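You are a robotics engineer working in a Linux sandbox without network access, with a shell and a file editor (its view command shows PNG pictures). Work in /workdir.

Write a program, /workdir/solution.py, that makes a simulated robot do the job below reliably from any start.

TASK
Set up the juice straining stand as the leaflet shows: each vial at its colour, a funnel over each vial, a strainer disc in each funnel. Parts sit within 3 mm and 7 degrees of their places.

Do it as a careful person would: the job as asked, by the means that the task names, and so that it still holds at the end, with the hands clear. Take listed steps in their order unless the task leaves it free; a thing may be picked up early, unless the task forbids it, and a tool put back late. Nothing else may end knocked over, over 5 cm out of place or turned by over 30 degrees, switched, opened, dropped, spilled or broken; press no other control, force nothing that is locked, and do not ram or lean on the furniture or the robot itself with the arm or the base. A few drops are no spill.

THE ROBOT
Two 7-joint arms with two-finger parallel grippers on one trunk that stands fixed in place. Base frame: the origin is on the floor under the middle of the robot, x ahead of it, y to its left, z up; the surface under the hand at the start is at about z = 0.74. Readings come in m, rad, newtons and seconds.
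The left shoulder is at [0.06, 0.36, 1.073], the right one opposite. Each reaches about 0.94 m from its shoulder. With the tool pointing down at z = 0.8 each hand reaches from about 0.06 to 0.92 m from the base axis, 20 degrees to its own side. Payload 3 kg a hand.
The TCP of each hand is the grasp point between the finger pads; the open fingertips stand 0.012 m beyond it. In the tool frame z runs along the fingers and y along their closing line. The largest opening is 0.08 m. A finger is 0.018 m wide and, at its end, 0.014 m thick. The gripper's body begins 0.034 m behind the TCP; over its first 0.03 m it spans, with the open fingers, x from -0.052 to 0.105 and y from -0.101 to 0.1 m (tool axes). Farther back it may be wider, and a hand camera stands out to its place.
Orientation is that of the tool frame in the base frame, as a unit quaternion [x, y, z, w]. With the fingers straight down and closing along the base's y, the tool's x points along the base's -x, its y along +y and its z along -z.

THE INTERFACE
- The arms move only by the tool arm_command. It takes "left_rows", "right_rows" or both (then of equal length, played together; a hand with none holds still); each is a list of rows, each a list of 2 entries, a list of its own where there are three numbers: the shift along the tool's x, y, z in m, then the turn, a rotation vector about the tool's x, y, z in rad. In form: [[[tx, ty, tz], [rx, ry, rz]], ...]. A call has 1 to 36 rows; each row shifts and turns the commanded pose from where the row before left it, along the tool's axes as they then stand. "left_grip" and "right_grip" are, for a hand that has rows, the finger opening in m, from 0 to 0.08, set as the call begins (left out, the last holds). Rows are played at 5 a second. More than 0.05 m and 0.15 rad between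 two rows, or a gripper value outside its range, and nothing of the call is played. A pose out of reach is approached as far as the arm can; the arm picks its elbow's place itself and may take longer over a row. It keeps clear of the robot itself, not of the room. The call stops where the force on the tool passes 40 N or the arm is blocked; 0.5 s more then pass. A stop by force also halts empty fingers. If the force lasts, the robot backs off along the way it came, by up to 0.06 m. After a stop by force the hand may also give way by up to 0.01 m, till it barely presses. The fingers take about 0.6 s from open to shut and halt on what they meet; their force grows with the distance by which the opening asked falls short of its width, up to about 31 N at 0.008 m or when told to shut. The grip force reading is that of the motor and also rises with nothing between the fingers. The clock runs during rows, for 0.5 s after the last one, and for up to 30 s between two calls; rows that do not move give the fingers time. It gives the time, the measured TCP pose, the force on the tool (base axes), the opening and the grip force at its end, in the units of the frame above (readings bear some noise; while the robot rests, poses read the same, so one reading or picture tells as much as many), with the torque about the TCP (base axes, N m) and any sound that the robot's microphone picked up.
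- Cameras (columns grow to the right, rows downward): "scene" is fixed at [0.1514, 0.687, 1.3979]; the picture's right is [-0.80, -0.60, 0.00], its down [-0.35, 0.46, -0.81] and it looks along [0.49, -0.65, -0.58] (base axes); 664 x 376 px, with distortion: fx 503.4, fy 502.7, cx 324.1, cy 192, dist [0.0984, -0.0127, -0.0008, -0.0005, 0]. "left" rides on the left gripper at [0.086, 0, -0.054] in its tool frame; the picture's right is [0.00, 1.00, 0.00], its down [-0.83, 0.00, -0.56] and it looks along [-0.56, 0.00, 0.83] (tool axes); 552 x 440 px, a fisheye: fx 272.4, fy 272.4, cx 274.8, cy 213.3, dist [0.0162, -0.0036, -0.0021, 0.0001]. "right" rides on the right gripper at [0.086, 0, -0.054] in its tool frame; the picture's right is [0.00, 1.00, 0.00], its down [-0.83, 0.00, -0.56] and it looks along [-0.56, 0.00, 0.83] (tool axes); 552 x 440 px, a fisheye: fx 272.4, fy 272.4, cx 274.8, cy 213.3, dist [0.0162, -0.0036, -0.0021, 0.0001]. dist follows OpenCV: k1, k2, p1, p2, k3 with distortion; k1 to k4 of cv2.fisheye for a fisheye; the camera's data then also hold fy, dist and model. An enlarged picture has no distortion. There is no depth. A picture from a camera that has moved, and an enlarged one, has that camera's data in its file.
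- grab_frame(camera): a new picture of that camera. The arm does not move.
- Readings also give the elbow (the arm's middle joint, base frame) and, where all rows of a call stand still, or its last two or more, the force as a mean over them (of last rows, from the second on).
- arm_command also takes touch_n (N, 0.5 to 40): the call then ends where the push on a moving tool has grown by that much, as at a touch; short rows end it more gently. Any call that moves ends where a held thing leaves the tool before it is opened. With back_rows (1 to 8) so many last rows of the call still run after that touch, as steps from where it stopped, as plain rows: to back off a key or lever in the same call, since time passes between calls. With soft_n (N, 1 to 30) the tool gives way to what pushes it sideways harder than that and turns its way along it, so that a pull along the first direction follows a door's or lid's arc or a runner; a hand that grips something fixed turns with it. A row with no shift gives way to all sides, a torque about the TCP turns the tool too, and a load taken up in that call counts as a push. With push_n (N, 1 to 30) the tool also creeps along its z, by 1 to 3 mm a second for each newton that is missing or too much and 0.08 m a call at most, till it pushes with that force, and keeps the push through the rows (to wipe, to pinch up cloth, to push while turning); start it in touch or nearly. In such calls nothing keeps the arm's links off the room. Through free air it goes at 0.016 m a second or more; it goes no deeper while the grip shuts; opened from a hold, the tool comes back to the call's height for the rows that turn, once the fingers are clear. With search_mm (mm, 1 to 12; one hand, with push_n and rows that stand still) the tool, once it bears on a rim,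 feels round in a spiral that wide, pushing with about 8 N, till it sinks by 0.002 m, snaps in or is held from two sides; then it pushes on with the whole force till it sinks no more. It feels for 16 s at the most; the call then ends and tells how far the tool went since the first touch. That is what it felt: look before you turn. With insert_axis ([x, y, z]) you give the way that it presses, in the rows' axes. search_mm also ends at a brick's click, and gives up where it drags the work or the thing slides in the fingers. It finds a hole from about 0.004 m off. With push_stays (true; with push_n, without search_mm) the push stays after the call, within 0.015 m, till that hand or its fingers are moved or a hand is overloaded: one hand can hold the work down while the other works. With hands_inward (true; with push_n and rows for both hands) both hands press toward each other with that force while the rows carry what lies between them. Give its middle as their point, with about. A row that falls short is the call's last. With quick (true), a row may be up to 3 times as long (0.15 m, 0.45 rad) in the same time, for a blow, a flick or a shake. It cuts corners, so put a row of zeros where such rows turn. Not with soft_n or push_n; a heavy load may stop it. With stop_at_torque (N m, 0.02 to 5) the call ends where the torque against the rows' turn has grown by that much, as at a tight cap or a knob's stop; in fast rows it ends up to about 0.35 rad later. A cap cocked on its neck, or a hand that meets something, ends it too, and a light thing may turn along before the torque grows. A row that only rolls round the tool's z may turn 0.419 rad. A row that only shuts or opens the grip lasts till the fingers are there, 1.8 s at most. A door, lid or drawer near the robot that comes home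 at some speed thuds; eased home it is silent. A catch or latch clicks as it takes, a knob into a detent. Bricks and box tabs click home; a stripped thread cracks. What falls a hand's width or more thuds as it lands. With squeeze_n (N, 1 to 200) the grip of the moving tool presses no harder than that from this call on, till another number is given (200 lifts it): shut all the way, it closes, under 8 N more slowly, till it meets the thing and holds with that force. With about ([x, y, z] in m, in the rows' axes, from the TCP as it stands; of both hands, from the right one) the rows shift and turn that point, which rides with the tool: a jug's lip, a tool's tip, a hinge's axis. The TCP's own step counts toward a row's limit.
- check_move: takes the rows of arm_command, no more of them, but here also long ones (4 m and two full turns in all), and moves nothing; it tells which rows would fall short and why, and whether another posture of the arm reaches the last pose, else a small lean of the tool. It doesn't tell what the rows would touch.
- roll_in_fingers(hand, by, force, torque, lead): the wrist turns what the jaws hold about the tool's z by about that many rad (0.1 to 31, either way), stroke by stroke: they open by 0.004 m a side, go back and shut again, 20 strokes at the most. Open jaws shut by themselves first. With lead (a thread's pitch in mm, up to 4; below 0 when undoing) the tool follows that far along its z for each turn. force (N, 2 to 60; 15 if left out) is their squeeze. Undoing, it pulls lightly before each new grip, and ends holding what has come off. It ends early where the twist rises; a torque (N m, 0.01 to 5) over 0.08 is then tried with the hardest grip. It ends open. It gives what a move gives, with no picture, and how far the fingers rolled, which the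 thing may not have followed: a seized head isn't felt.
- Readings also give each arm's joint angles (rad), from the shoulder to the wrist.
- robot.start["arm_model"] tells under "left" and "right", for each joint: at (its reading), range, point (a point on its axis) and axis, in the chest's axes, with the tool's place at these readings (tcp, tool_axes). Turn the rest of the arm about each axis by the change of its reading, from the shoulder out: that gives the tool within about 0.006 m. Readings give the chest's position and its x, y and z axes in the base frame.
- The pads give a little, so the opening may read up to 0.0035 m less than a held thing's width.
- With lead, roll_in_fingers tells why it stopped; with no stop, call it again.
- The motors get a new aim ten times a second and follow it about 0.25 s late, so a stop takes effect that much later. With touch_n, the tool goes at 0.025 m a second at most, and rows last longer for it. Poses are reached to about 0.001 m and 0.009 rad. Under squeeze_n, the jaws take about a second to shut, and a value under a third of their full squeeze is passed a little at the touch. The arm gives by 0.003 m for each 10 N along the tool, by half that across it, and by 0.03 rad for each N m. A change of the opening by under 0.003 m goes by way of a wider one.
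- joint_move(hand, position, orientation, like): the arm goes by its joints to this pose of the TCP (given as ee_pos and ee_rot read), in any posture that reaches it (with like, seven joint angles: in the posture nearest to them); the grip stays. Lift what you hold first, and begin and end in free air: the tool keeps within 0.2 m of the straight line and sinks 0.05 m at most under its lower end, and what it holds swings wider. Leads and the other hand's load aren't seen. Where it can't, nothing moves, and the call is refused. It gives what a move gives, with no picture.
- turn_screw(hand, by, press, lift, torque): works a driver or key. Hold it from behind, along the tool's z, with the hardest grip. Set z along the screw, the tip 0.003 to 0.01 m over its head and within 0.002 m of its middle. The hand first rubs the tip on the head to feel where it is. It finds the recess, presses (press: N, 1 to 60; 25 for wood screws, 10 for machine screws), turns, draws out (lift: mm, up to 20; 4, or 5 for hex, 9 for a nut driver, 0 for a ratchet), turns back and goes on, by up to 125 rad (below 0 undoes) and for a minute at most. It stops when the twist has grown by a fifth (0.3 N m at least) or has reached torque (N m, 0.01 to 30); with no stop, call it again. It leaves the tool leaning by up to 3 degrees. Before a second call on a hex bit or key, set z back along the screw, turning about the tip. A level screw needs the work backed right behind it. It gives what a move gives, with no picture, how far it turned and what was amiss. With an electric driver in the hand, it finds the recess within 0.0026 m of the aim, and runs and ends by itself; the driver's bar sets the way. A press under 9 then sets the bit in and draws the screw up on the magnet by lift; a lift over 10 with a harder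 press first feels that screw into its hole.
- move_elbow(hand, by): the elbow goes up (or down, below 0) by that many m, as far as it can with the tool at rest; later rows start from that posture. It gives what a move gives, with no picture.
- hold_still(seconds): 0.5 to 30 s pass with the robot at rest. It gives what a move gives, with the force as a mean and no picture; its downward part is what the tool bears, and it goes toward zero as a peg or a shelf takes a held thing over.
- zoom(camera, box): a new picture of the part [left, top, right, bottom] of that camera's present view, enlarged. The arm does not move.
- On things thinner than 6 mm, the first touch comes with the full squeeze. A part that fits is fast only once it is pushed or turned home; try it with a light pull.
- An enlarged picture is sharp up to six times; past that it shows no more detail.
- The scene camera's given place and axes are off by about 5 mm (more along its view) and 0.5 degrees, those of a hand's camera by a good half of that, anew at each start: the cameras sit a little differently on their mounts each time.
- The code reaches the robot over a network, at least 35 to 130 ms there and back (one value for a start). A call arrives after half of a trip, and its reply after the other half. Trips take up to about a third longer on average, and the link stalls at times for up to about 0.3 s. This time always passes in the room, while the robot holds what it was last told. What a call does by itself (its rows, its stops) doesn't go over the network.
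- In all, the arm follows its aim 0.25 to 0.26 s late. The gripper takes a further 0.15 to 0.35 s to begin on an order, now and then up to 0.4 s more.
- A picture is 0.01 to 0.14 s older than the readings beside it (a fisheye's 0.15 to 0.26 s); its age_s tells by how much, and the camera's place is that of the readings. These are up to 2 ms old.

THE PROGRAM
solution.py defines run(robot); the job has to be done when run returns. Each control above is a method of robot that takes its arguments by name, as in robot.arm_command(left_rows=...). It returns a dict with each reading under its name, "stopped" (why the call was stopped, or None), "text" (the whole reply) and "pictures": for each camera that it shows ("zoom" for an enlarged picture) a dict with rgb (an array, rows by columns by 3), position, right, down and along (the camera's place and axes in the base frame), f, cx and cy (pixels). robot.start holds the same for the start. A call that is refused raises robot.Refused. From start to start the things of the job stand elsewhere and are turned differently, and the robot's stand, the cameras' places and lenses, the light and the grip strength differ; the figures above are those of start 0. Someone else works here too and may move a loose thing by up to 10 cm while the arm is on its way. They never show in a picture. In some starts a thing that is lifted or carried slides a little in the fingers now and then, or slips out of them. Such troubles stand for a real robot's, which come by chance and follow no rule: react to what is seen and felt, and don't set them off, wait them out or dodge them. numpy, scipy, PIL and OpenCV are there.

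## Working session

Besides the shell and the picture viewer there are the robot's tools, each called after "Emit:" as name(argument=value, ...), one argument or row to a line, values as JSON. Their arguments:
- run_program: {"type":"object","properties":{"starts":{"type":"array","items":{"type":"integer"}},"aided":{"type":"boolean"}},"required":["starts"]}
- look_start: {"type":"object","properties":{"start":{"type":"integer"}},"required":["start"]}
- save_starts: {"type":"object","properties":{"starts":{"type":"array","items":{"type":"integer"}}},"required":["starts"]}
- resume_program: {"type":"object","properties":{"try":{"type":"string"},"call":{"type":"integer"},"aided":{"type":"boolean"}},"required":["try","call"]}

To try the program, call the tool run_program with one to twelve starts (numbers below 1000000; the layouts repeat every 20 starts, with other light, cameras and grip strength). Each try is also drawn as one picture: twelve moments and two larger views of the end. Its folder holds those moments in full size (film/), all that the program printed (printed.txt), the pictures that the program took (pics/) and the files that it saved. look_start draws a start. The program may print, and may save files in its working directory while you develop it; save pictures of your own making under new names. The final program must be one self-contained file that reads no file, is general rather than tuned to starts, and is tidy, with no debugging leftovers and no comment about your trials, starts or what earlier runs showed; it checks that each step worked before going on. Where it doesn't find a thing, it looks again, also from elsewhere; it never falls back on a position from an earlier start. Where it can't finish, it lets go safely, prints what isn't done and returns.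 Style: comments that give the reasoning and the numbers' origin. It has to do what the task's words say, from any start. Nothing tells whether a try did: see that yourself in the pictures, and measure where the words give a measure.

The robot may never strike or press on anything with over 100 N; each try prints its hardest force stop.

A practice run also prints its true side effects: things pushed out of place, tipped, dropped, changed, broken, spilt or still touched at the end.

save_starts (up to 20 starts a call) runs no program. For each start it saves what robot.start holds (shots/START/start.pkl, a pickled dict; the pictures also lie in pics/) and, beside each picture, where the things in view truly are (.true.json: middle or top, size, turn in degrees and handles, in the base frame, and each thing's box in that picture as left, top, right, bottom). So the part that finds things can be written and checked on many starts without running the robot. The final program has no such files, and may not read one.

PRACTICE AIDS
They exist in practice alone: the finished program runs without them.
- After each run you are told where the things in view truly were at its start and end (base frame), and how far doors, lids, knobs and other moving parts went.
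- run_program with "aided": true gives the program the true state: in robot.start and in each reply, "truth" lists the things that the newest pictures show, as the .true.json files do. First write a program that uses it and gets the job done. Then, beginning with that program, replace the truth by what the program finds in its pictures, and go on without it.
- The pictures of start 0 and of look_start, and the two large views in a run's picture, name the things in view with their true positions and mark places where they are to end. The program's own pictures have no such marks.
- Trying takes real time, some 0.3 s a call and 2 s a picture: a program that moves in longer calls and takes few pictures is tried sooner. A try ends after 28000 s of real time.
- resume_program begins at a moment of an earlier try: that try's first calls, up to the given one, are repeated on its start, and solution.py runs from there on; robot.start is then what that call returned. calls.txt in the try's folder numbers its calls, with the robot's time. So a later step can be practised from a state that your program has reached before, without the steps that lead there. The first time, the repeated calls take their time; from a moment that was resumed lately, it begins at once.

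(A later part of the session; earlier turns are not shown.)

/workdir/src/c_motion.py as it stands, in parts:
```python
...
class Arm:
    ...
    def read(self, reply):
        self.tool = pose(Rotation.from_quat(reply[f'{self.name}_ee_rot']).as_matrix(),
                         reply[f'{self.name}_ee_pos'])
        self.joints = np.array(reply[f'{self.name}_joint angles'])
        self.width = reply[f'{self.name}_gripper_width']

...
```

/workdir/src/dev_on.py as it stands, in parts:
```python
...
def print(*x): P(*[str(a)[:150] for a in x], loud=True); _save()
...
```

Emit:
run_program(
  starts=[81,80,82,85,86,88,89,92,94,95,96,97],
)

```text
start 81: the program ran to its end; ended at 1090 s after 544 calls; force stops 0; side effects: none; picture: runs/016_start81/film.png
truly, at the start (base frame, m): pillar middle [0.359, 0.229, 0.786], turned -104.0 degrees; pillar middle [0.264, 0.326, 0.786], turned -76.0 degrees; bridge bar middle [0.268, -0.012, 0.746], turned -95.0 degrees; red vial middle [0.412, 0.353, 0.771], turned 89.0 degrees; filter funnel middle [0.41, -0.264, 0.778], turned -90.0 degrees; strainer disc middle [0.351, -0.231, 0.762], turned -120.0 degrees; yellow vial middle [0.47, 0.25, 0.771], turned -77.0 degrees; filter funnel middle [0.41, -0.32, 0.778], turned -90.0 degrees; strainer disc middle [0.305, -0.309, 0.762], turned -77.0 degrees; green vial middle [0.465, 0.41, 0.771], turned 145.0 degrees; filter funnel middle [0.392, -0.427, 0.768], turned 117.0 degrees; strainer disc middle [0.327, -0.394, 0.762], turned -97.0 degrees; blue vial middle [0.424, 0.282, 0.771], turned 93.0 degrees; filter funnel middle [0.597, -0.335, 0.768], turned 9.0 degrees; strainer disc middle [0.245, -0.308, 0.762], turned -75.0 degrees; purple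 vial middle [0.553, 0.269, 0.771], turned 105.0 degrees
truly, at the end (base frame, m): pillar middle [0.409, 0.158, 0.794], turned -104.0 degrees; pillar middle [0.409, -0.158, 0.794], turned -15.0 degrees; bridge bar middle [0.408, 0.0, 0.83], turned -90.0 degrees; red vial middle [0.41, 0.113, 0.779], turned 89.0 degrees; filter funnel middle [0.408, 0.056, 0.836], turned -91.0 degrees; strainer disc middle [0.408, 0.111, 0.862], turned -121.0 degrees; yellow vial middle [0.409, 0.057, 0.779], turned -78.0 degrees; filter funnel middle [0.408, 0.0, 0.836], turned -91.0 degrees; strainer disc middle [0.409, 0.055, 0.862], turned 163.0 degrees; green vial middle [0.408, 0.0, 0.779], turned 146.0 degrees; filter funnel middle [0.409, -0.113, 0.836], turned 116.0 degrees; strainer disc middle [0.408, -0.001, 0.862], turned -26.0 degrees; blue vial middle [0.409, -0.055, 0.779], turned 93.0 degrees; filter funnel middle [0.407, -0.057, 0.836], turned 74.0 degrees; strainer disc middle [0.408, -0.057, 0.862], turned -75.0 degrees; purple vial middle [0.408, -0.112, 0.779], turned 104.0 degrees
460 Taking stock: a funnel is not where it was.
524 identify funnel [ 0.533 -0.323  0.758] lean 59 hd -11 -> funnel [ 0.532 -0.323  0.758] lean 60 hd -11 0.72 [60, 61, 62] 20s
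580 aside funnel [ 0.532 -0.323  0.758] lean 60 hd -11 -> funnel [ 0.55  -0.483  0.758] lean 58 hd 24 True
752 Taking stock: there is no free way for the disc.
893 Taking stock: there is no free way for the disc.
1090 The stand is set up.
1090 end real 1989

start 80: the program ran to its end; ended at 858 s after 434 calls; force stops 0; side effects: none; picture: runs/016_start80/film.png
truly, at the start (base frame, m): pillar middle [0.596, 0.239, 0.786], turned -103.0 degrees; pillar middle [0.653, 0.388, 0.786], turned -118.0 degrees; bridge bar middle [0.842, 0.195, 0.746], turned -89.0 degrees; red vial middle [0.72, 0.383, 0.771], turned -176.0 degrees; filter funnel middle [0.713, -0.162, 0.761], turned 13.0 degrees; strainer disc middle [0.603, -0.134, 0.762], turned -91.0 degrees; yellow vial middle [0.696, 0.309, 0.771], turned -106.0 degrees; filter funnel middle [0.71, -0.27, 0.778], turned -90.0 degrees; strainer disc middle [0.539, -0.138, 0.762], turned -89.0 degrees; green vial middle [0.757, 0.45, 0.771], turned -66.0 degrees; filter funnel middle [0.74, -0.38, 0.768], turned 29.0 degrees; strainer disc middle [0.657, -0.44, 0.762], turned -2.0 degrees; blue vial middle [0.647, 0.261, 0.771], turned -93.0 degrees; filter funnel middle [0.77, -0.242, 0.778], turned -90.0 degrees; strainer disc middle [0.618, -0.205, 0.762], turned -41.0 degrees; purple vial middle [0.925, 0.346, 0.771], turned 89.0 degrees
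truly, at the end (base frame, m): pillar middle [0.709, 0.208, 0.794], turned -104.0 degrees; pillar middle [0.709, -0.109, 0.794], turned -118.0 degrees; bridge bar middle [0.709, 0.049, 0.83], turned -90.0 degrees; red vial middle [0.708, 0.163, 0.779], turned -175.0 degrees; filter funnel middle [0.708, 0.05, 0.836], turned 15.0 degrees; strainer disc middle [0.707, 0.104, 0.862], turned -90.0 degrees; yellow vial middle [0.708, 0.105, 0.779], turned -105.0 degrees; filter funnel middle [0.708, 0.161, 0.836], turned -105.0 degrees; strainer disc middle [0.707, 0.161, 0.862], turned -88.0 degrees; green vial middle [0.709, 0.05, 0.779], turned -67.0 degrees; filter funnel middle [0.708, -0.007, 0.836], turned 26.0 degrees; strainer disc middle [0.707, 0.05, 0.862], turned -3.0 degrees; blue vial middle [0.708, -0.006, 0.779], turned -93.0 degrees; filter funnel middle [0.708, 0.105, 0.836], turned -90.0 degrees; strainer disc middle [0.708, -0.008, 0.862], turned -42.0 degrees; purple vial middle [0.708, -0.062, 0.779], turned 43.0 degrees
94 identify funnel [ 0.712 -0.162  0.762] lean 49 hd 93 -> funnel [ 0.712 -0.162  0.762] lean 48 hd 92 0.81 [12, 13, 14] 23s
156 aside funnel [ 0.712 -0.162  0.762] lean 48 hd 92 -> funnel [ 0.709 -0.323  0.778] lean 0 hd -18 True
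858 The stand is set up.
858 end real 1596

start 82: the program ran to its end; ended at 1314 s after 580 calls; force stops 0; side effects: none; picture: runs/016_start82/film.png
truly, at the start (base frame, m): pillar middle [0.449, 0.362, 0.786], turned -105.0 degrees; pillar middle [0.434, 0.413, 0.786], turned -96.0 degrees; bridge bar middle [0.437, 0.133, 0.746], turned -87.0 degrees; red vial middle [0.547, 0.448, 0.771], turned -78.0 degrees; filter funnel middle [0.56, -0.164, 0.778], turned -90.0 degrees; strainer disc middle [0.455, -0.106, 0.762], turned -96.0 degrees; yellow vial middle [0.708, 0.304, 0.771], turned 132.0 degrees; filter funnel middle [0.56, -0.22, 0.778], turned -90.0 degrees; strainer disc middle [0.505, -0.119, 0.762], turned -90.0 degrees; green vial middle [0.535, 0.508, 0.771], turned -84.0 degrees; filter funnel middle [0.55, -0.349, 0.758], turned -101.0 degrees; strainer disc middle [0.511, -0.413, 0.762], turned 110.0 degrees; blue vial middle [0.559, 0.323, 0.771], turned 37.0 degrees; filter funnel middle [0.705, -0.231, 0.768], turned 70.0 degrees; strainer disc middle [0.392, -0.116, 0.762], turned 31.0 degrees; purple vial middle [0.73, 0.44, 0.771], turned -95.0 degrees
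truly, at the end (base frame, m): pillar middle [0.559, -0.058, 0.794], turned -102.0 degrees; pillar middle [0.559, 0.258, 0.794], turned -95.0 degrees; bridge bar middle [0.56, 0.099, 0.83], turned -90.0 degrees; red vial middle [0.559, 0.212, 0.779], turned -81.0 degrees; filter funnel middle [0.559, 0.155, 0.836], turned -89.0 degrees; strainer disc middle [0.558, 0.211, 0.862], turned -100.0 degrees; yellow vial middle [0.56, 0.157, 0.779], turned 132.0 degrees; filter funnel middle [0.559, 0.099, 0.836], turned -89.0 degrees; strainer disc middle [0.558, 0.043, 0.862], turned -89.0 degrees; green vial middle [0.559, 0.101, 0.779], turned -80.0 degrees; filter funnel middle [0.559, 0.21, 0.836], turned -17.0 degrees; strainer disc middle [0.559, -0.013, 0.862], turned 111.0 degrees; blue vial middle [0.559, 0.045, 0.779], turned 36.0 degrees; filter funnel middle [0.559, 0.043, 0.836], turned 71.0 degrees; strainer disc middle [0.558, 0.154, 0.862], turned 40.0 degrees; purple vial middle [0.558, -0.012, 0.779], turned -95.0 degrees
83 identify funnel [ 0.551 -0.348  0.757] lean 58 hd -95 -> funnel [ 0.551 -0.348  0.758] lean 59 hd -95 0.71 [12, 13, 14] 37s
133 identify vial [0.535 0.509 0.772] lean 1 hd 138 -> vial [0.535 0.508 0.772] lean 1 hd -177 0.68 [15, 16, 17] 21s
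167 identify pillar [0.448 0.363 0.786] lean 0 hd 69 -> pillar [0.448 0.363 0.786] lean 0 hd 77 0.59 [18, 19, 20] 9s
192 identify pillar [0.434 0.414 0.787] lean 0 hd -109 -> pillar [0.434 0.413 0.786] lean 0 hd 65 0.64 [21, 22, 23] 12s
675 Taking stock: the right hand did not arrive: stopped in row 10 (right hand): the held thing left the tool; the commanded pose is now the measured one.
737 identify funnel [ 0.74  -0.388  0.767] lean 179 hd -123 -> funnel [ 0.741 -0.388  0.767] lean 179 hd 5 0.68 [79, 80, 81] 8s
791 Taking stock: the fingers do not hold the funnel.
858 identify funnel [ 0.7   -0.378  0.761] lean 89 hd 0 -> funnel [ 0.7   -0.378  0.761] lean 90 hd 0 0.70 [87, 88, 89] 4s
882 Taking stock: the right hand did not arrive: stopped in row 7 (right hand): the held thing left the tool; the commanded pose is now the measured one.
943 identify funnel [ 0.823 -0.299  0.761] lean 90 hd -42 -> funnel [ 0.823 -0.299  0.762] lean 91 hd -42 0.69 [94, 95, 96] 5s
1004 aside funnel [ 0.823 -0.299  0.761] lean 91 hd -42 -> funnel [ 0.699 -0.378  0.761] lean 92 hd 61 True
1068 aside funnel [ 0.699 -0.378  0.761] lean 92 hd 61 -> funnel [ 0.629 -0.384  0.758] lean 57 hd -9 True
1314 The stand is set up.
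1314 end real 2426

start 85: the program ran to its end; ended at 849 s after 447 calls; force stops 0; side effects: none; picture: runs/016_start85/film.png
truly, at the start (base frame, m): pillar middle [0.46, 0.305, 0.786], turned -96.0 degrees; pillar middle [0.39, 0.342, 0.786], turned -96.0 degrees; bridge bar middle [0.422, 0.084, 0.746], turned 77.0 degrees; red vial middle [0.67, 0.411, 0.771], turned 157.0 degrees; filter funnel middle [0.56, -0.214, 0.778], turned -90.0 degrees; strainer disc middle [0.456, -0.134, 0.762], turned -56.0 degrees; yellow vial middle [0.639, 0.25, 0.771], turned 61.0 degrees; filter funnel middle [0.56, -0.27, 0.778], turned -90.0 degrees; strainer disc middle [0.481, -0.228, 0.762], turned 138.0 degrees; green vial middle [0.499, 0.359, 0.771], turned 73.0 degrees; filter funnel middle [0.613, -0.384, 0.768], turned 42.0 degrees; strainer disc middle [0.501, -0.301, 0.762], turned -67.0 degrees; blue vial middle [0.575, 0.279, 0.771], turned -59.0 degrees; filter funnel middle [0.709, -0.16, 0.768], turned -78.0 degrees; strainer disc middle [0.399, -0.202, 0.762], turned 136.0 degrees; purple vial middle [0.706, 0.244, 0.771], turned 35.0 degrees
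truly, at the end (base frame, m): pillar middle [0.559, -0.108, 0.794], turned -98.0 degrees; pillar middle [0.559, 0.208, 0.794], turned -97.0 degrees; bridge bar middle [0.559, 0.05, 0.83], turned 90.0 degrees; red vial middle [0.559, 0.161, 0.779], turned 140.0 degrees; filter funnel middle [0.558, -0.007, 0.836], turned -91.0 degrees; strainer disc middle [0.559, 0.049, 0.862], turned -57.0 degrees; yellow vial middle [0.56, 0.106, 0.779], turned 62.0 degrees; filter funnel middle [0.558, 0.163, 0.836], turned -91.0 degrees; strainer disc middle [0.558, 0.163, 0.862], turned 159.0 degrees; green vial middle [0.56, 0.051, 0.779], turned 72.0 degrees; filter funnel middle [0.558, -0.063, 0.836], turned 50.0 degrees; strainer disc middle [0.558, -0.007, 0.862], turned -64.0 degrees; blue vial middle [0.56, -0.006, 0.779], turned -60.0 degrees; filter funnel middle [0.557, 0.107, 0.836], turned -77.0 degrees; strainer disc middle [0.557, 0.107, 0.862], turned 136.0 degrees; purple vial middle [0.559, -0.062, 0.779], turned 36.0 degrees
90 Taking stock: the fingers do not hold the vial.
164 identify vial [0.545 0.159 0.774] lean 73 hd -177 -> vial [0.545 0.159 0.774] lean 73 hd -178 0.58 [16, 17, 18] 14s
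849 The stand is set up.
849 end real 1568

start 86: the program ran to its end; ended at 1161 s after 515 calls; force stops 0; side effects: none; picture: runs/016_start86/film.png
truly, at the start (base frame, m): pillar middle [0.439, 0.294, 0.786], turned -92.0 degrees; pillar middle [0.441, 0.38, 0.786], turned -102.0 degrees; bridge bar middle [0.436, 0.08, 0.746], turned -97.0 degrees; red vial middle [0.643, 0.251, 0.771], turned 0.0 degrees; filter funnel middle [0.56, -0.214, 0.778], turned -90.0 degrees; strainer disc middle [0.492, -0.182, 0.762], turned -43.0 degrees; yellow vial middle [0.569, 0.289, 0.771], turned -90.0 degrees; filter funnel middle [0.56, -0.27, 0.778], turned -90.0 degrees; strainer disc middle [0.503, -0.251, 0.762], turned -76.0 degrees; green vial middle [0.548, 0.356, 0.771], turned -56.0 degrees; filter funnel middle [0.575, -0.387, 0.768], turned 120.0 degrees; strainer disc middle [0.464, -0.308, 0.762], turned -91.0 degrees; blue vial middle [0.498, 0.293, 0.771], turned -131.0 degrees; filter funnel middle [0.726, -0.193, 0.768], turned -177.0 degrees; strainer disc middle [0.402, -0.135, 0.762], turned 86.0 degrees; purple vial middle [0.639, 0.423, 0.771], turned 40.0 degrees
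truly, at the end (base frame, m): pillar middle [0.559, -0.108, 0.794], turned -93.0 degrees; pillar middle [0.559, 0.208, 0.794], turned -102.0 degrees; bridge bar middle [0.558, 0.05, 0.83], turned -90.0 degrees; red vial middle [0.558, 0.162, 0.779], turned 0.0 degrees; filter funnel middle [0.558, 0.106, 0.836], turned -90.0 degrees; strainer disc middle [0.557, 0.106, 0.862], turned -44.0 degrees; yellow vial middle [0.559, 0.105, 0.779], turned -90.0 degrees; filter funnel middle [0.558, 0.049, 0.836], turned -91.0 degrees; strainer disc middle [0.559, -0.062, 0.862], turned -77.0 degrees; green vial middle [0.558, 0.049, 0.779], turned -57.0 degrees; filter funnel middle [0.559, -0.006, 0.836], turned 120.0 degrees; strainer disc middle [0.558, 0.048, 0.862], turned -92.0 degrees; blue vial middle [0.558, -0.005, 0.779], turned -147.0 degrees; filter funnel middle [0.559, -0.062, 0.836], turned 169.0 degrees; strainer disc middle [0.558, 0.161, 0.862], turned 85.0 degrees; purple vial middle [0.558, -0.062, 0.779], turned 40.0 degrees
85 identify funnel [ 0.66  -0.333  0.758] lean 60 hd 15 -> funnel [ 0.66  -0.333  0.759] lean 60 hd 16 0.74 [12, 13, 14] 29s
470 Taking stock: the right hand did not arrive: stopped in row 10 (right hand): the held thing left the tool; the commanded pose is now the measured one.
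529 identify funnel [ 0.723 -0.074  0.761] lean 90 hd 100 -> funnel [ 0.723 -0.074  0.761] lean 90 hd 100 0.70 [59, 60, 61] 11s
529 aside funnel [ 0.723 -0.074  0.761] lean 90 hd 100 -> funnel [ 0.723 -0.074  0.761] lean 90 hd 100 False
572 aside funnel [ 0.723 -0.074  0.761] lean 90 hd 100 -> funnel [ 0.723 -0.074  0.761] lean 90 hd 100 False
611 aside funnel [ 0.723 -0.074  0.761] lean 90 hd 100 -> funnel [ 0.723 -0.074  0.761] lean 90 hd 100 False
713 identify funnel [ 0.719 -0.1    0.758] lean 58 hd 96 -> funnel [ 0.719 -0.1    0.758] lean 60 hd 96 0.70 [74, 75, 76] 8s
713 push funnel [ 0.723 -0.074  0.761] lean 90 hd 99 True
713 aside funnel [ 0.719 -0.1    0.758] lean 60 hd 96 -> funnel [ 0.719 -0.1    0.758] lean 60 hd 96 False
813 identify funnel [ 0.715 -0.112  0.758] lean 59 hd 90 -> funnel [ 0.715 -0.112  0.758] lean 60 hd 90 0.73 [81, 82, 83] 6s
813 push funnel [ 0.718 -0.1    0.758] lean 59 hd 97 True
813 aside funnel [ 0.715 -0.112  0.758] lean 60 hd 90 -> funnel [ 0.715 -0.112  0.758] lean 60 hd 90 False
911 identify funnel [ 0.715 -0.172  0.758] lean 59 hd 91 -> funnel [ 0.715 -0.172  0.758] lean 59 hd 91 0.73 [88, 89, 90] 7s
911 push funnel [ 0.715 -0.112  0.758] lean 59 hd 91 True
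1161 The stand is set up.
1161 end real 2342

start 88: the program ran to its end; ended at 735 s after 400 calls; force stops 0; side effects: none; picture: runs/016_start88/film.png
truly, at the start (base frame, m): pillar middle [0.401, 0.282, 0.786], turned -63.0 degrees; pillar middle [0.451, 0.405, 0.786], turned -61.0 degrees; bridge bar middle [0.443, 0.054, 0.746], turned -99.0 degrees; red vial middle [0.619, 0.292, 0.771], turned -7.0 degrees; filter funnel middle [0.56, -0.214, 0.778], turned -90.0 degrees; strainer disc middle [0.489, -0.182, 0.762], turned -65.0 degrees; yellow vial middle [0.607, 0.343, 0.771], turned 8.0 degrees; filter funnel middle [0.56, -0.27, 0.778], turned -90.0 degrees; strainer disc middle [0.447, -0.278, 0.762], turned -152.0 degrees; green vial middle [0.683, 0.421, 0.771], turned 44.0 degrees; filter funnel middle [0.619, -0.435, 0.768], turned 50.0 degrees; strainer disc middle [0.446, -0.38, 0.762], turned -31.0 degrees; blue vial middle [0.479, 0.323, 0.771], turned -15.0 degrees; filter funnel middle [0.684, -0.245, 0.768], turned -108.0 degrees; strainer disc middle [0.426, -0.159, 0.762], turned 29.0 degrees; purple vial middle [0.664, 0.23, 0.771], turned 156.0 degrees
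truly, at the end (base frame, m): pillar middle [0.559, 0.208, 0.794], turned -64.0 degrees; pillar middle [0.558, -0.108, 0.794], turned -61.0 degrees; bridge bar middle [0.559, 0.051, 0.83], turned -90.0 degrees; red vial middle [0.558, 0.163, 0.779], turned -6.0 degrees; filter funnel middle [0.558, -0.005, 0.836], turned -91.0 degrees; strainer disc middle [0.558, 0.106, 0.862], turned -66.0 degrees; yellow vial middle [0.558, 0.106, 0.779], turned 7.0 degrees; filter funnel middle [0.559, 0.107, 0.836], turned -89.0 degrees; strainer disc middle [0.557, 0.05, 0.862], turned -152.0 degrees; green vial middle [0.558, 0.05, 0.779], turned 44.0 degrees; filter funnel middle [0.558, 0.164, 0.836], turned 52.0 degrees; strainer disc middle [0.558, -0.005, 0.862], turned -31.0 degrees; blue vial middle [0.559, -0.006, 0.779], turned -30.0 degrees; filter funnel middle [0.558, -0.062, 0.836], turned -138.0 degrees; strainer disc middle [0.558, 0.163, 0.862], turned 29.0 degrees; purple vial middle [0.558, -0.062, 0.779], turned 156.0 degrees
734 The stand is set up.
734 end real 1346

start 89: the program ran to its end; ended at 801 s after 413 calls; force stops 0; side effects: none; picture: runs/016_start89/film.png
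truly, at the start (base frame, m): pillar middle [0.484, 0.305, 0.786], turned -102.0 degrees; pillar middle [0.526, 0.409, 0.786], turned -121.0 degrees; bridge bar middle [0.473, 0.071, 0.746], turned -84.0 degrees; red vial middle [0.626, 0.286, 0.771], turned -97.0 degrees; filter funnel middle [0.61, -0.214, 0.778], turned -90.0 degrees; strainer disc middle [0.518, -0.181, 0.762], turned -89.0 degrees; yellow vial middle [0.728, 0.183, 0.771], turned 115.0 degrees; filter funnel middle [0.61, -0.27, 0.778], turned -90.0 degrees; strainer disc middle [0.549, -0.257, 0.762], turned -99.0 degrees; green vial middle [0.456, 0.415, 0.771], turned -40.0 degrees; filter funnel middle [0.621, -0.42, 0.768], turned -105.0 degrees; strainer disc middle [0.51, -0.404, 0.762], turned 146.0 degrees; blue vial middle [0.561, 0.293, 0.771], turned 14.0 degrees; filter funnel middle [0.67, -0.242, 0.778], turned -90.0 degrees; strainer disc middle [0.464, -0.189, 0.762], turned 81.0 degrees; purple vial middle [0.691, 0.449, 0.771], turned -174.0 degrees
truly, at the end (base frame, m): pillar middle [0.609, -0.108, 0.794], turned -103.0 degrees; pillar middle [0.609, 0.208, 0.794], turned -122.0 degrees; bridge bar middle [0.608, 0.05, 0.83], turned -90.0 degrees; red vial middle [0.608, 0.161, 0.779], turned -97.0 degrees; filter funnel middle [0.608, 0.107, 0.836], turned -89.0 degrees; strainer disc middle [0.609, 0.164, 0.862], turned -104.0 degrees; yellow vial middle [0.608, 0.105, 0.779], turned 115.0 degrees; filter funnel middle [0.609, -0.062, 0.836], turned -89.0 degrees; strainer disc middle [0.608, -0.007, 0.862], turned -99.0 degrees; green vial middle [0.609, 0.049, 0.779], turned -40.0 degrees; filter funnel middle [0.608, 0.051, 0.836], turned -105.0 degrees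; strainer disc middle [0.609, -0.062, 0.862], turned 149.0 degrees; blue vial middle [0.608, -0.007, 0.779], turned 14.0 degrees; filter funnel middle [0.608, -0.006, 0.836], turned -90.0 degrees; strainer disc middle [0.608, 0.108, 0.862], turned 96.0 degrees; purple vial middle [0.609, -0.063, 0.779], turned -175.0 degrees
84 identify funnel [ 0.712 -0.356  0.759] lean 62 hd -59 -> funnel [ 0.713 -0.357  0.758] lean 60 hd -60 0.76 [12, 13, 14] 30s
801 The stand is set up.
801 end real 1519

start 92: the program ran to its end; ended at 766 s after 417 calls; force stops 0; side effects: none; picture: runs/016_start92/film.png
truly, at the start (base frame, m): pillar middle [0.516, 0.292, 0.786], turned -77.0 degrees; pillar middle [0.444, 0.34, 0.786], turned -56.0 degrees; bridge bar middle [0.467, 0.045, 0.746], turned -95.0 degrees; red vial middle [0.6, 0.376, 0.771], turned 24.0 degrees; filter funnel middle [0.61, -0.214, 0.778], turned -90.0 degrees; strainer disc middle [0.555, -0.195, 0.762], turned -96.0 degrees; yellow vial middle [0.725, 0.222, 0.771], turned 8.0 degrees; filter funnel middle [0.61, -0.27, 0.778], turned -90.0 degrees; strainer disc middle [0.552, -0.281, 0.762], turned -70.0 degrees; green vial middle [0.548, 0.479, 0.771], turned -17.0 degrees; filter funnel middle [0.61, -0.326, 0.778], turned -90.0 degrees; strainer disc middle [0.457, -0.349, 0.762], turned 50.0 degrees; blue vial middle [0.693, 0.27, 0.771], turned 177.0 degrees; filter funnel middle [0.801, -0.216, 0.768], turned -124.0 degrees; strainer disc middle [0.451, -0.213, 0.762], turned 112.0 degrees; purple vial middle [0.58, 0.31, 0.771], turned 142.0 degrees
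truly, at the end (base frame, m): pillar middle [0.609, -0.108, 0.794], turned -77.0 degrees; pillar middle [0.61, 0.208, 0.794], turned -56.0 degrees; bridge bar middle [0.609, 0.049, 0.83], turned -90.0 degrees; red vial middle [0.609, 0.163, 0.779], turned 24.0 degrees; filter funnel middle [0.608, 0.104, 0.836], turned -90.0 degrees; strainer disc middle [0.609, -0.063, 0.862], turned -95.0 degrees; yellow vial middle [0.609, 0.106, 0.779], turned 8.0 degrees; filter funnel middle [0.608, 0.048, 0.836], turned -90.0 degrees; strainer disc middle [0.607, -0.007, 0.862], turned -70.0 degrees; green vial middle [0.609, 0.05, 0.779], turned -18.0 degrees; filter funnel middle [0.608, -0.008, 0.836], turned -91.0 degrees; strainer disc middle [0.608, 0.048, 0.862], turned 49.0 degrees; blue vial middle [0.609, -0.005, 0.779], turned 177.0 degrees; filter funnel middle [0.609, -0.064, 0.836], turned -124.0 degrees; strainer disc middle [0.609, 0.16, 0.862], turned 110.0 degrees; purple vial middle [0.609, -0.061, 0.779], turned 142.0 degrees
91 identify vial [0.549 0.48  0.773] lean 0 hd 121 -> vial [0.549 0.48  0.771] lean 0 hd -18 0.78 [12, 13, 14] 13s
766 The stand is set up.
766 end real 1463

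start 94: the program ran to its end; ended at 760 s after 416 calls; force stops 0; side effects: none; picture: runs/016_start94/film.png
truly, at the start (base frame, m): pillar middle [0.399, 0.36, 0.786], turned -115.0 degrees; pillar middle [0.393, 0.452, 0.786], turned -117.0 degrees; bridge bar middle [0.364, 0.128, 0.746], turned -85.0 degrees; red vial middle [0.493, 0.388, 0.771], turned -6.0 degrees; filter funnel middle [0.51, -0.164, 0.778], turned -90.0 degrees; strainer disc middle [0.428, -0.124, 0.762], turned -85.0 degrees; yellow vial middle [0.614, 0.245, 0.771], turned 13.0 degrees; filter funnel middle [0.444, -0.289, 0.768], turned 33.0 degrees; strainer disc middle [0.416, -0.204, 0.762], turned -78.0 degrees; green vial middle [0.557, 0.451, 0.771], turned 13.0 degrees; filter funnel middle [0.416, -0.401, 0.768], turned 72.0 degrees; strainer disc middle [0.379, -0.316, 0.762], turned 86.0 degrees; blue vial middle [0.521, 0.335, 0.771], turned 154.0 degrees; filter funnel middle [0.57, -0.192, 0.778], turned -90.0 degrees; strainer disc middle [0.355, -0.186, 0.762], turned -5.0 degrees; purple vial middle [0.703, 0.376, 0.771], turned -158.0 degrees
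truly, at the end (base frame, m): pillar middle [0.509, -0.058, 0.794], turned -115.0 degrees; bridge bar middle [0.508, 0.099, 0.83], turned -90.0 degrees; red vial middle [0.508, 0.213, 0.779], turned -6.0 degrees; filter funnel middle [0.509, 0.212, 0.836], turned -89.0 degrees; strainer disc middle [0.51, 0.213, 0.862], turned -86.0 degrees; yellow vial middle [0.508, 0.157, 0.779], turned 12.0 degrees; filter funnel middle [0.509, -0.013, 0.836], turned 47.0 degrees; strainer disc middle [0.509, 0.156, 0.862], turned -78.0 degrees; green vial middle [0.508, 0.1, 0.779], turned 13.0 degrees; filter funnel middle [0.508, 0.043, 0.836], turned 72.0 degrees; strainer disc middle [0.508, 0.044, 0.862], turned 86.0 degrees; blue vial middle [0.508, 0.045, 0.779], turned 153.0 degrees; filter funnel middle [0.509, 0.155, 0.836], turned -90.0 degrees; strainer disc middle [0.51, 0.098, 0.862], turned 25.0 degrees; purple vial middle [0.508, -0.011, 0.779], turned -158.0 degrees; filter funnel middle [0.509, 0.099, 0.836], turned 118.0 degrees
608 Taking stock: a disc is not where it was.
760 The stand is set up.
760 end real 1399

start 95: the program ran to its end; ended at 794 s after 423 calls; force stops 0; side effects: none; picture: runs/016_start95/film.png
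truly, at the start (base frame, m): pillar middle [0.525, 0.338, 0.786], turned -89.0 degrees; pillar middle [0.674, 0.341, 0.786], turned -53.0 degrees; bridge bar middle [0.524, 0.08, 0.746], turned -92.0 degrees; red vial middle [0.648, 0.403, 0.771], turned 29.0 degrees; filter funnel middle [0.66, -0.164, 0.778], turned -90.0 degrees; strainer disc middle [0.59, -0.126, 0.762], turned -91.0 degrees; yellow vial middle [0.766, 0.188, 0.771], turned 100.0 degrees; filter funnel middle [0.66, -0.22, 0.778], turned -90.0 degrees; strainer disc middle [0.596, -0.202, 0.762], turned 67.0 degrees; green vial middle [0.647, 0.473, 0.771], turned -107.0 degrees; filter funnel middle [0.66, -0.276, 0.778], turned -90.0 degrees; strainer disc middle [0.652, -0.414, 0.762], turned -145.0 degrees; blue vial middle [0.523, 0.287, 0.771], turned 103.0 degrees; filter funnel middle [0.72, -0.192, 0.778], turned -90.0 degrees; strainer disc middle [0.527, -0.183, 0.762], turned -103.0 degrees; purple vial middle [0.893, 0.251, 0.771], turned 69.0 degrees
truly, at the end (base frame, m): pillar middle [0.659, -0.058, 0.794], turned -90.0 degrees; pillar middle [0.659, 0.258, 0.794], turned -53.0 degrees; bridge bar middle [0.659, 0.1, 0.83], turned -90.0 degrees; red vial middle [0.66, 0.213, 0.779], turned 28.0 degrees; filter funnel middle [0.658, 0.211, 0.836], turned -88.0 degrees; strainer disc middle [0.657, 0.154, 0.862], turned -91.0 degrees; yellow vial middle [0.658, 0.157, 0.779], turned 101.0 degrees; filter funnel middle [0.659, 0.043, 0.836], turned -91.0 degrees; strainer disc middle [0.659, 0.043, 0.862], turned 70.0 degrees; green vial middle [0.658, 0.1, 0.779], turned -106.0 degrees; filter funnel middle [0.659, 0.155, 0.836], turned -92.0 degrees; strainer disc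 middle [0.66, -0.011, 0.862], turned -146.0 degrees; blue vial middle [0.658, 0.045, 0.779], turned 103.0 degrees; filter funnel middle [0.659, 0.099, 0.836], turned -90.0 degrees; strainer disc middle [0.659, 0.211, 0.862], turned -104.0 degrees; purple vial middle [0.658, -0.011, 0.779], turned 54.0 degrees
559 Taking stock: a disc is not where it was.
794 The stand is set up.
794 end real 1442

start 96: the program ran to its end; ended at 912 s after 444 calls; force stops 0; side effects: none; picture: runs/016_start96/film.png
truly, at the start (base frame, m): pillar middle [0.518, 0.311, 0.786], turned -126.0 degrees; pillar middle [0.485, 0.368, 0.786], turned -91.0 degrees; bridge bar middle [0.458, 0.057, 0.746], turned -90.0 degrees; red vial middle [0.663, 0.362, 0.771], turned 168.0 degrees; filter funnel middle [0.61, -0.164, 0.778], turned -90.0 degrees; strainer disc middle [0.556, -0.114, 0.762], turned -86.0 degrees; yellow vial middle [0.709, 0.252, 0.771], turned 52.0 degrees; filter funnel middle [0.61, -0.22, 0.778], turned -90.0 degrees; strainer disc middle [0.505, -0.227, 0.762], turned -55.0 degrees; green vial middle [0.663, 0.48, 0.771], turned -101.0 degrees; filter funnel middle [0.65, -0.375, 0.761], turned 178.0 degrees; strainer disc middle [0.561, -0.323, 0.762], turned 134.0 degrees; blue vial middle [0.585, 0.396, 0.771], turned -164.0 degrees; filter funnel middle [0.758, -0.163, 0.768], turned -76.0 degrees; strainer disc middle [0.471, -0.169, 0.762], turned -95.0 degrees; purple vial middle [0.798, 0.392, 0.771], turned 114.0 degrees
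truly, at the end (base frame, m): pillar middle [0.608, -0.058, 0.794], turned -126.0 degrees; pillar middle [0.609, 0.258, 0.794], turned -91.0 degrees; bridge bar middle [0.608, 0.099, 0.83], turned -90.0 degrees; red vial middle [0.608, 0.212, 0.779], turned 168.0 degrees; filter funnel middle [0.609, 0.156, 0.836], turned -86.0 degrees; strainer disc middle [0.609, 0.157, 0.862], turned -86.0 degrees; yellow vial middle [0.61, 0.155, 0.779], turned 51.0 degrees; filter funnel middle [0.608, 0.042, 0.836], turned -89.0 degrees; strainer disc middle [0.607, 0.042, 0.862], turned -50.0 degrees; green vial middle [0.608, 0.099, 0.779], turned -101.0 degrees; filter funnel middle [0.608, 0.212, 0.836], turned -67.0 degrees; strainer disc middle [0.607, -0.014, 0.862], turned 134.0 degrees; blue vial middle [0.608, 0.043, 0.779], turned -165.0 degrees; filter funnel middle [0.607, 0.099, 0.836], turned -75.0 degrees; strainer disc middle [0.607, 0.212, 0.862], turned -100.0 degrees; purple vial middle [0.608, -0.011, 0.779], turned 99.0 degrees
85 identify funnel [ 0.65  -0.376  0.761] lean 89 hd -92 -> funnel [ 0.649 -0.375  0.762] lean 90 hd -92 0.73 [12, 13, 14] 20s
431 Taking stock: the funnel did not stay in its place.
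506 identify funnel [ 0.672 -0.364  0.759] lean 59 hd 37 -> funnel [ 0.672 -0.364  0.759] lean 57 hd 36 0.76 [53, 54, 55] 17s
912 The stand is set up.
912 end real 1748

start 97: the program ran to its end; ended at 905 s after 466 calls; force stops 0; side effects: none; picture: runs/016_start97/film.png
truly, at the start (base frame, m): pillar middle [0.441, 0.277, 0.786], turned -116.0 degrees; pillar middle [0.489, 0.233, 0.786], turned -89.0 degrees; bridge bar middle [0.458, 0.031, 0.746], turned -92.0 degrees; red vial middle [0.526, 0.348, 0.771], turned -86.0 degrees; filter funnel middle [0.56, -0.214, 0.778], turned -90.0 degrees; strainer disc middle [0.426, -0.217, 0.762], turned -106.0 degrees; yellow vial middle [0.677, 0.211, 0.771], turned 59.0 degrees; filter funnel middle [0.56, -0.27, 0.778], turned -90.0 degrees; strainer disc middle [0.496, -0.254, 0.762], turned -117.0 degrees; green vial middle [0.452, 0.366, 0.771], turned 153.0 degrees; filter funnel middle [0.56, -0.326, 0.778], turned -90.0 degrees; strainer disc middle [0.474, -0.341, 0.762], turned -101.0 degrees; blue vial middle [0.585, 0.342, 0.771], turned -74.0 degrees; filter funnel middle [0.673, -0.14, 0.768], turned -123.0 degrees; strainer disc middle [0.37, -0.07, 0.762], turned 48.0 degrees; purple vial middle [0.669, 0.276, 0.771], turned 104.0 degrees
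truly, at the end (base frame, m): pillar middle [0.559, 0.207, 0.794], turned -117.0 degrees; pillar middle [0.559, -0.108, 0.794], turned -75.0 degrees; bridge bar middle [0.559, 0.049, 0.83], turned -90.0 degrees; red vial middle [0.558, 0.163, 0.779], turned -87.0 degrees; filter funnel middle [0.559, 0.104, 0.836], turned -90.0 degrees; strainer disc middle [0.56, 0.105, 0.862], turned -107.0 degrees; yellow vial middle [0.558, 0.105, 0.779], turned 59.0 degrees; filter funnel middle [0.56, 0.049, 0.836], turned -94.0 degrees; strainer disc middle [0.559, 0.05, 0.862], turned -116.0 degrees; green vial middle [0.559, 0.049, 0.779], turned 152.0 degrees; filter funnel middle [0.559, 0.16, 0.836], turned -90.0 degrees; strainer disc middle [0.558, -0.062, 0.862], turned -101.0 degrees; blue vial middle [0.559, -0.006, 0.779], turned -74.0 degrees; filter funnel middle [0.559, -0.007, 0.836], turned -124.0 degrees; strainer disc middle [0.56, 0.16, 0.862], turned 49.0 degrees; purple vial middle [0.558, -0.063, 0.779], turned 104.0 degrees
96 aside bar [0.458 0.031 0.752] lean 0 hd -106 -> bar [0.433 0.031 0.752] lean 0 hd -82 True
351 Taking stock: a bar is not where it was.
370 aside bar [0.451 0.123 0.752] lean 0 hd -92 -> bar [0.451 0.123 0.752] lean 0 hd -92 False
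444 push bar [0.451 0.123 0.752] lean 0 hd -91 True
461 Taking stock: the left hand did not arrive: stopped in row 7 (left hand): the held thing left the tool; the commanded pose is now the measured one.
905 The stand is set up.
905 end real 1581
```

```bash
cd /workdir; for s in 80 95 96; do echo == $s; grep "centre sc\|placed \(funnel\|disc\|bar\|pillar\)" runs/016_start$s/dbg.txt | tail -22 | cut -c8-150 | paste - - | sed 's/part-seat//; s/base \[.*\]//; s/view.*//' ; done; python - <<'EOF'
import json,glob
f=sorted(glob.glob('/workdir/shots/0/pics/*.true.json'))[0]; print(open(f).read()[:400])
EOF
```

```text
== 80
  centre sc 0.76 sh 0.67  (0.1 -1.6 0.0) in base (0.1 -1.6 75.0) moved (0.0 1.4 1.4) 	placed bar (-0.4 0.8 0.0) 
  centre sc 0.50 sh 0.72  (0.3 1.4 0.0) in base (1.1 114.5 47.0) moved (-0.8 -2.5 0.4) 	placed funnel (-0.9 -0.1 0.0) 
  centre sc 0.67 sh 0.77  (0.4 2.3 0.0) in base (0.4 57.8 47.0) moved (-0.6 -1.8 0.2) 	placed funnel (-0.7 -0.1 0.0) 
  centre sc 0.65 sh 0.73  (0.2 0.3 -0.0) in base (-0.3 -1.0 47.0) moved (0.2 0.7 1.0) 	placed funnel (-0.9 0.1 0.0) 
  centre sc 0.69 sh 0.93  (-0.3 0.9 0.0) in base (-1.0 -55.7 47.0) moved (1.0 0.5 0.9) 	placed funnel (0.4 0.9 0.0) 
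  centre sc 0.72 sh 0.96  (-0.7 0.7 0.0) in base (0.4 -114.0 47.0) moved (0.5 0.9 0.5) 	placed funnel (-0.1 0.6 0.0) 
  centre sc 0.52 sh 0.24  (0.9 -0.2 0.0) in base (-0.5 111.2 78.5) moved (-0.6 0.7 1.3) 	placed disc (-0.9 0.6 -0.0) 
  centre sc 0.56 sh 0.24  (2.5 -0.4 0.0) in base (1.3 55.3 78.5) moved (-1.3 -0.5 0.3) 	placed disc (-1.0 -0.6 -0.0) 
  centre sc 0.64 sh 0.25  (3.1 -0.7 0.0) in base (1.9 -1.9 78.5) moved (-1.5 1.5 0.8) 	placed disc (-0.8 -0.1 0.0) 
  centre sc 0.58 sh 0.22  (2.0 0.6 0.0) in base (1.5 -54.6 78.5) moved (-2.3 -1.8 0.7) 	placed disc (-0.1 0.0 -0.0) 
  centre sc 0.60 sh 0.22  (0.6 0.4 0.0) in base (-0.1 -110.8 78.5) moved (-0.9 -0.9 1.1) 	placed disc (-1.0 0.0 -0.0) 
== 95
  centre sc 0.72 sh 0.48  (0.5 -0.7 0.0) in base (0.5 -0.7 75.0) moved (-0.6 0.4 0.2) 	placed bar (0.5 1.5 0.0) 
  centre sc 0.76 sh 0.95  (-0.5 -0.1 0.0) in base (0.2 112.6 47.0) moved (0.6 -0.5 0.3) 	placed funnel (0.2 -0.3 0.0) 
  centre sc 0.45 sh 0.80  (0.4 1.4 0.0) in base (0.8 57.3 47.0) moved (-0.6 -1.3 0.8) 	placed funnel (-0.6 -0.4 0.0) 
  centre sc 0.46 sh 0.76  (0.9 0.1 0.0) in base (1.8 -0.4 47.0) moved (-1.6 0.3 0.9) 	placed funnel (-0.9 0.2 0.0) 
  centre sc 0.65 sh 0.90  (-0.0 0.7 0.0) in base (0.5 -55.4 47.0) moved (-0.3 -1.4 0.1) 	placed funnel (0.3 0.1 0.0) 
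  centre sc 0.62 sh 0.93  (-0.2 0.3 0.0) in base (0.4 -112.4 47.0) moved (-0.9 0.7 0.7) 	placed funnel (-1.2 0.9 0.0) 
  centre sc 0.57 sh 0.24  (0.8 1.6 0.0) in base (0.8 112.6 78.5) moved (-0.7 -1.7 1.1) 	placed disc (0.6 1.5 0.0) 
  centre sc 0.60 sh 0.19  (1.5 0.0 0.0) in base (1.4 56.4 78.5) moved (-1.0 -0.3 0.0) 	placed disc (-1.3 -0.6 0.0) 
  centre sc 0.62 sh 0.22  (0.5 0.1 -0.0) in base (-0.1 -0.7 78.5) moved (-0.9 0.8 0.1) 	placed disc (-1.1 0.5 -0.0) 
  centre sc 0.53 sh 0.23  (0.4 0.2 -0.0) in base (1.1 -56.5 78.5) moved (-0.7 -0.8 0.7) 	placed disc (-0.7 -0.0 -0.0) 
  centre sc 0.40 sh 0.18  (-0.6 0.6 -0.0) in base (-1.5 -110.0 78.5) moved (1.3 -1.2 0.7) 	placed disc (1.3 0.2 -0.0) 
== 96
  centre sc 0.85 sh 0.47  (0.1 -0.1 0.0) in base (0.1 -0.1 75.0) moved (-0.8 0.4 0.5) 	placed bar (-0.5 0.2 0.0) 
  centre sc 0.64 sh 0.37  (-1.0 -2.1 0.0) in base (-2.7 109.5 47.0) moved (2.0 2.3 0.6) 	placed funnel (0.8 0.7 0.0) 
  centre sc 0.72 sh 0.78  (0.5 0.7 0.0) in base (0.2 57.5 47.0) moved (-0.6 -1.1 1.4) 	placed funnel (-0.5 -0.0 0.0) 
  centre sc 0.66 sh 0.86  (0.2 0.8 0.0) in base (-0.5 0.7 47.0) moved (-0.6 -0.6 0.9) 	placed funnel (-0.6 -0.4 0.0) 
  centre sc 0.70 sh 0.85  (0.8 0.5 0.0) in base (0.3 -56.1 47.0) moved (-0.2 -0.3 1.1) 	placed funnel (0.4 -0.5 0.0) 
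  centre sc 0.73 sh 0.72  (0.5 1.0 0.0) in base (0.5 -111.9 47.0) moved (-0.7 -0.4 0.8) 	placed funnel (0.4 0.3 0.0) 
  centre sc 0.64 sh 0.20  (1.0 0.5 -0.0) in base (0.0 112.7 78.5) moved (-0.6 -0.5 0.9) 	placed disc (-1.0 0.2 -0.0) 
  centre sc 0.52 sh 0.18  (-0.1 -0.6 -0.0) in base (-1.6 55.2 78.5) moved (0.9 0.3 0.2) 	placed disc (0.3 1.6 -0.0) 
  centre sc 0.70 sh 0.22  (-0.3 0.8 -0.0) in base (-2.0 -0.7 78.5) moved (0.6 0.5 1.0) 	placed disc (-1.2 1.0 -0.0) 
  centre sc 0.68 sh 0.22  (1.0 -0.3 -0.0) in base (-0.6 -57.2 78.5) moved (-0.6 0.8 1.1) 	placed disc (-1.0 0.2 -0.0) 
  centre sc 0.66 sh 0.22  (1.3 0.9 -0.0) in base (0.8 -111.4 78.5) moved (-1.0 -1.1 1.2) 	placed disc (-1.1 -0.3 -0.0) 
{"time_s": 0.0, "things": [{"name": "pillar", "centre": [0.595, 0.239, 0.786], "size": [0.022, 0.022, 0.093], "yaw": -103.0, "tilt": 0, "foot_top_z": [0.74, 0.833], "box": [285, 152, 308, 197]}, {"name": "pillar", "centre": [0.653, 0.388, 0.786], "size": [0.022, 0.022, 0.093], "yaw": -118.0, "tilt": 0, "foot_top_z": [0.74, 0.833], "box": [384, 190, 417, 238]}, {"name": "bridge bar", "centre": [0.8
```

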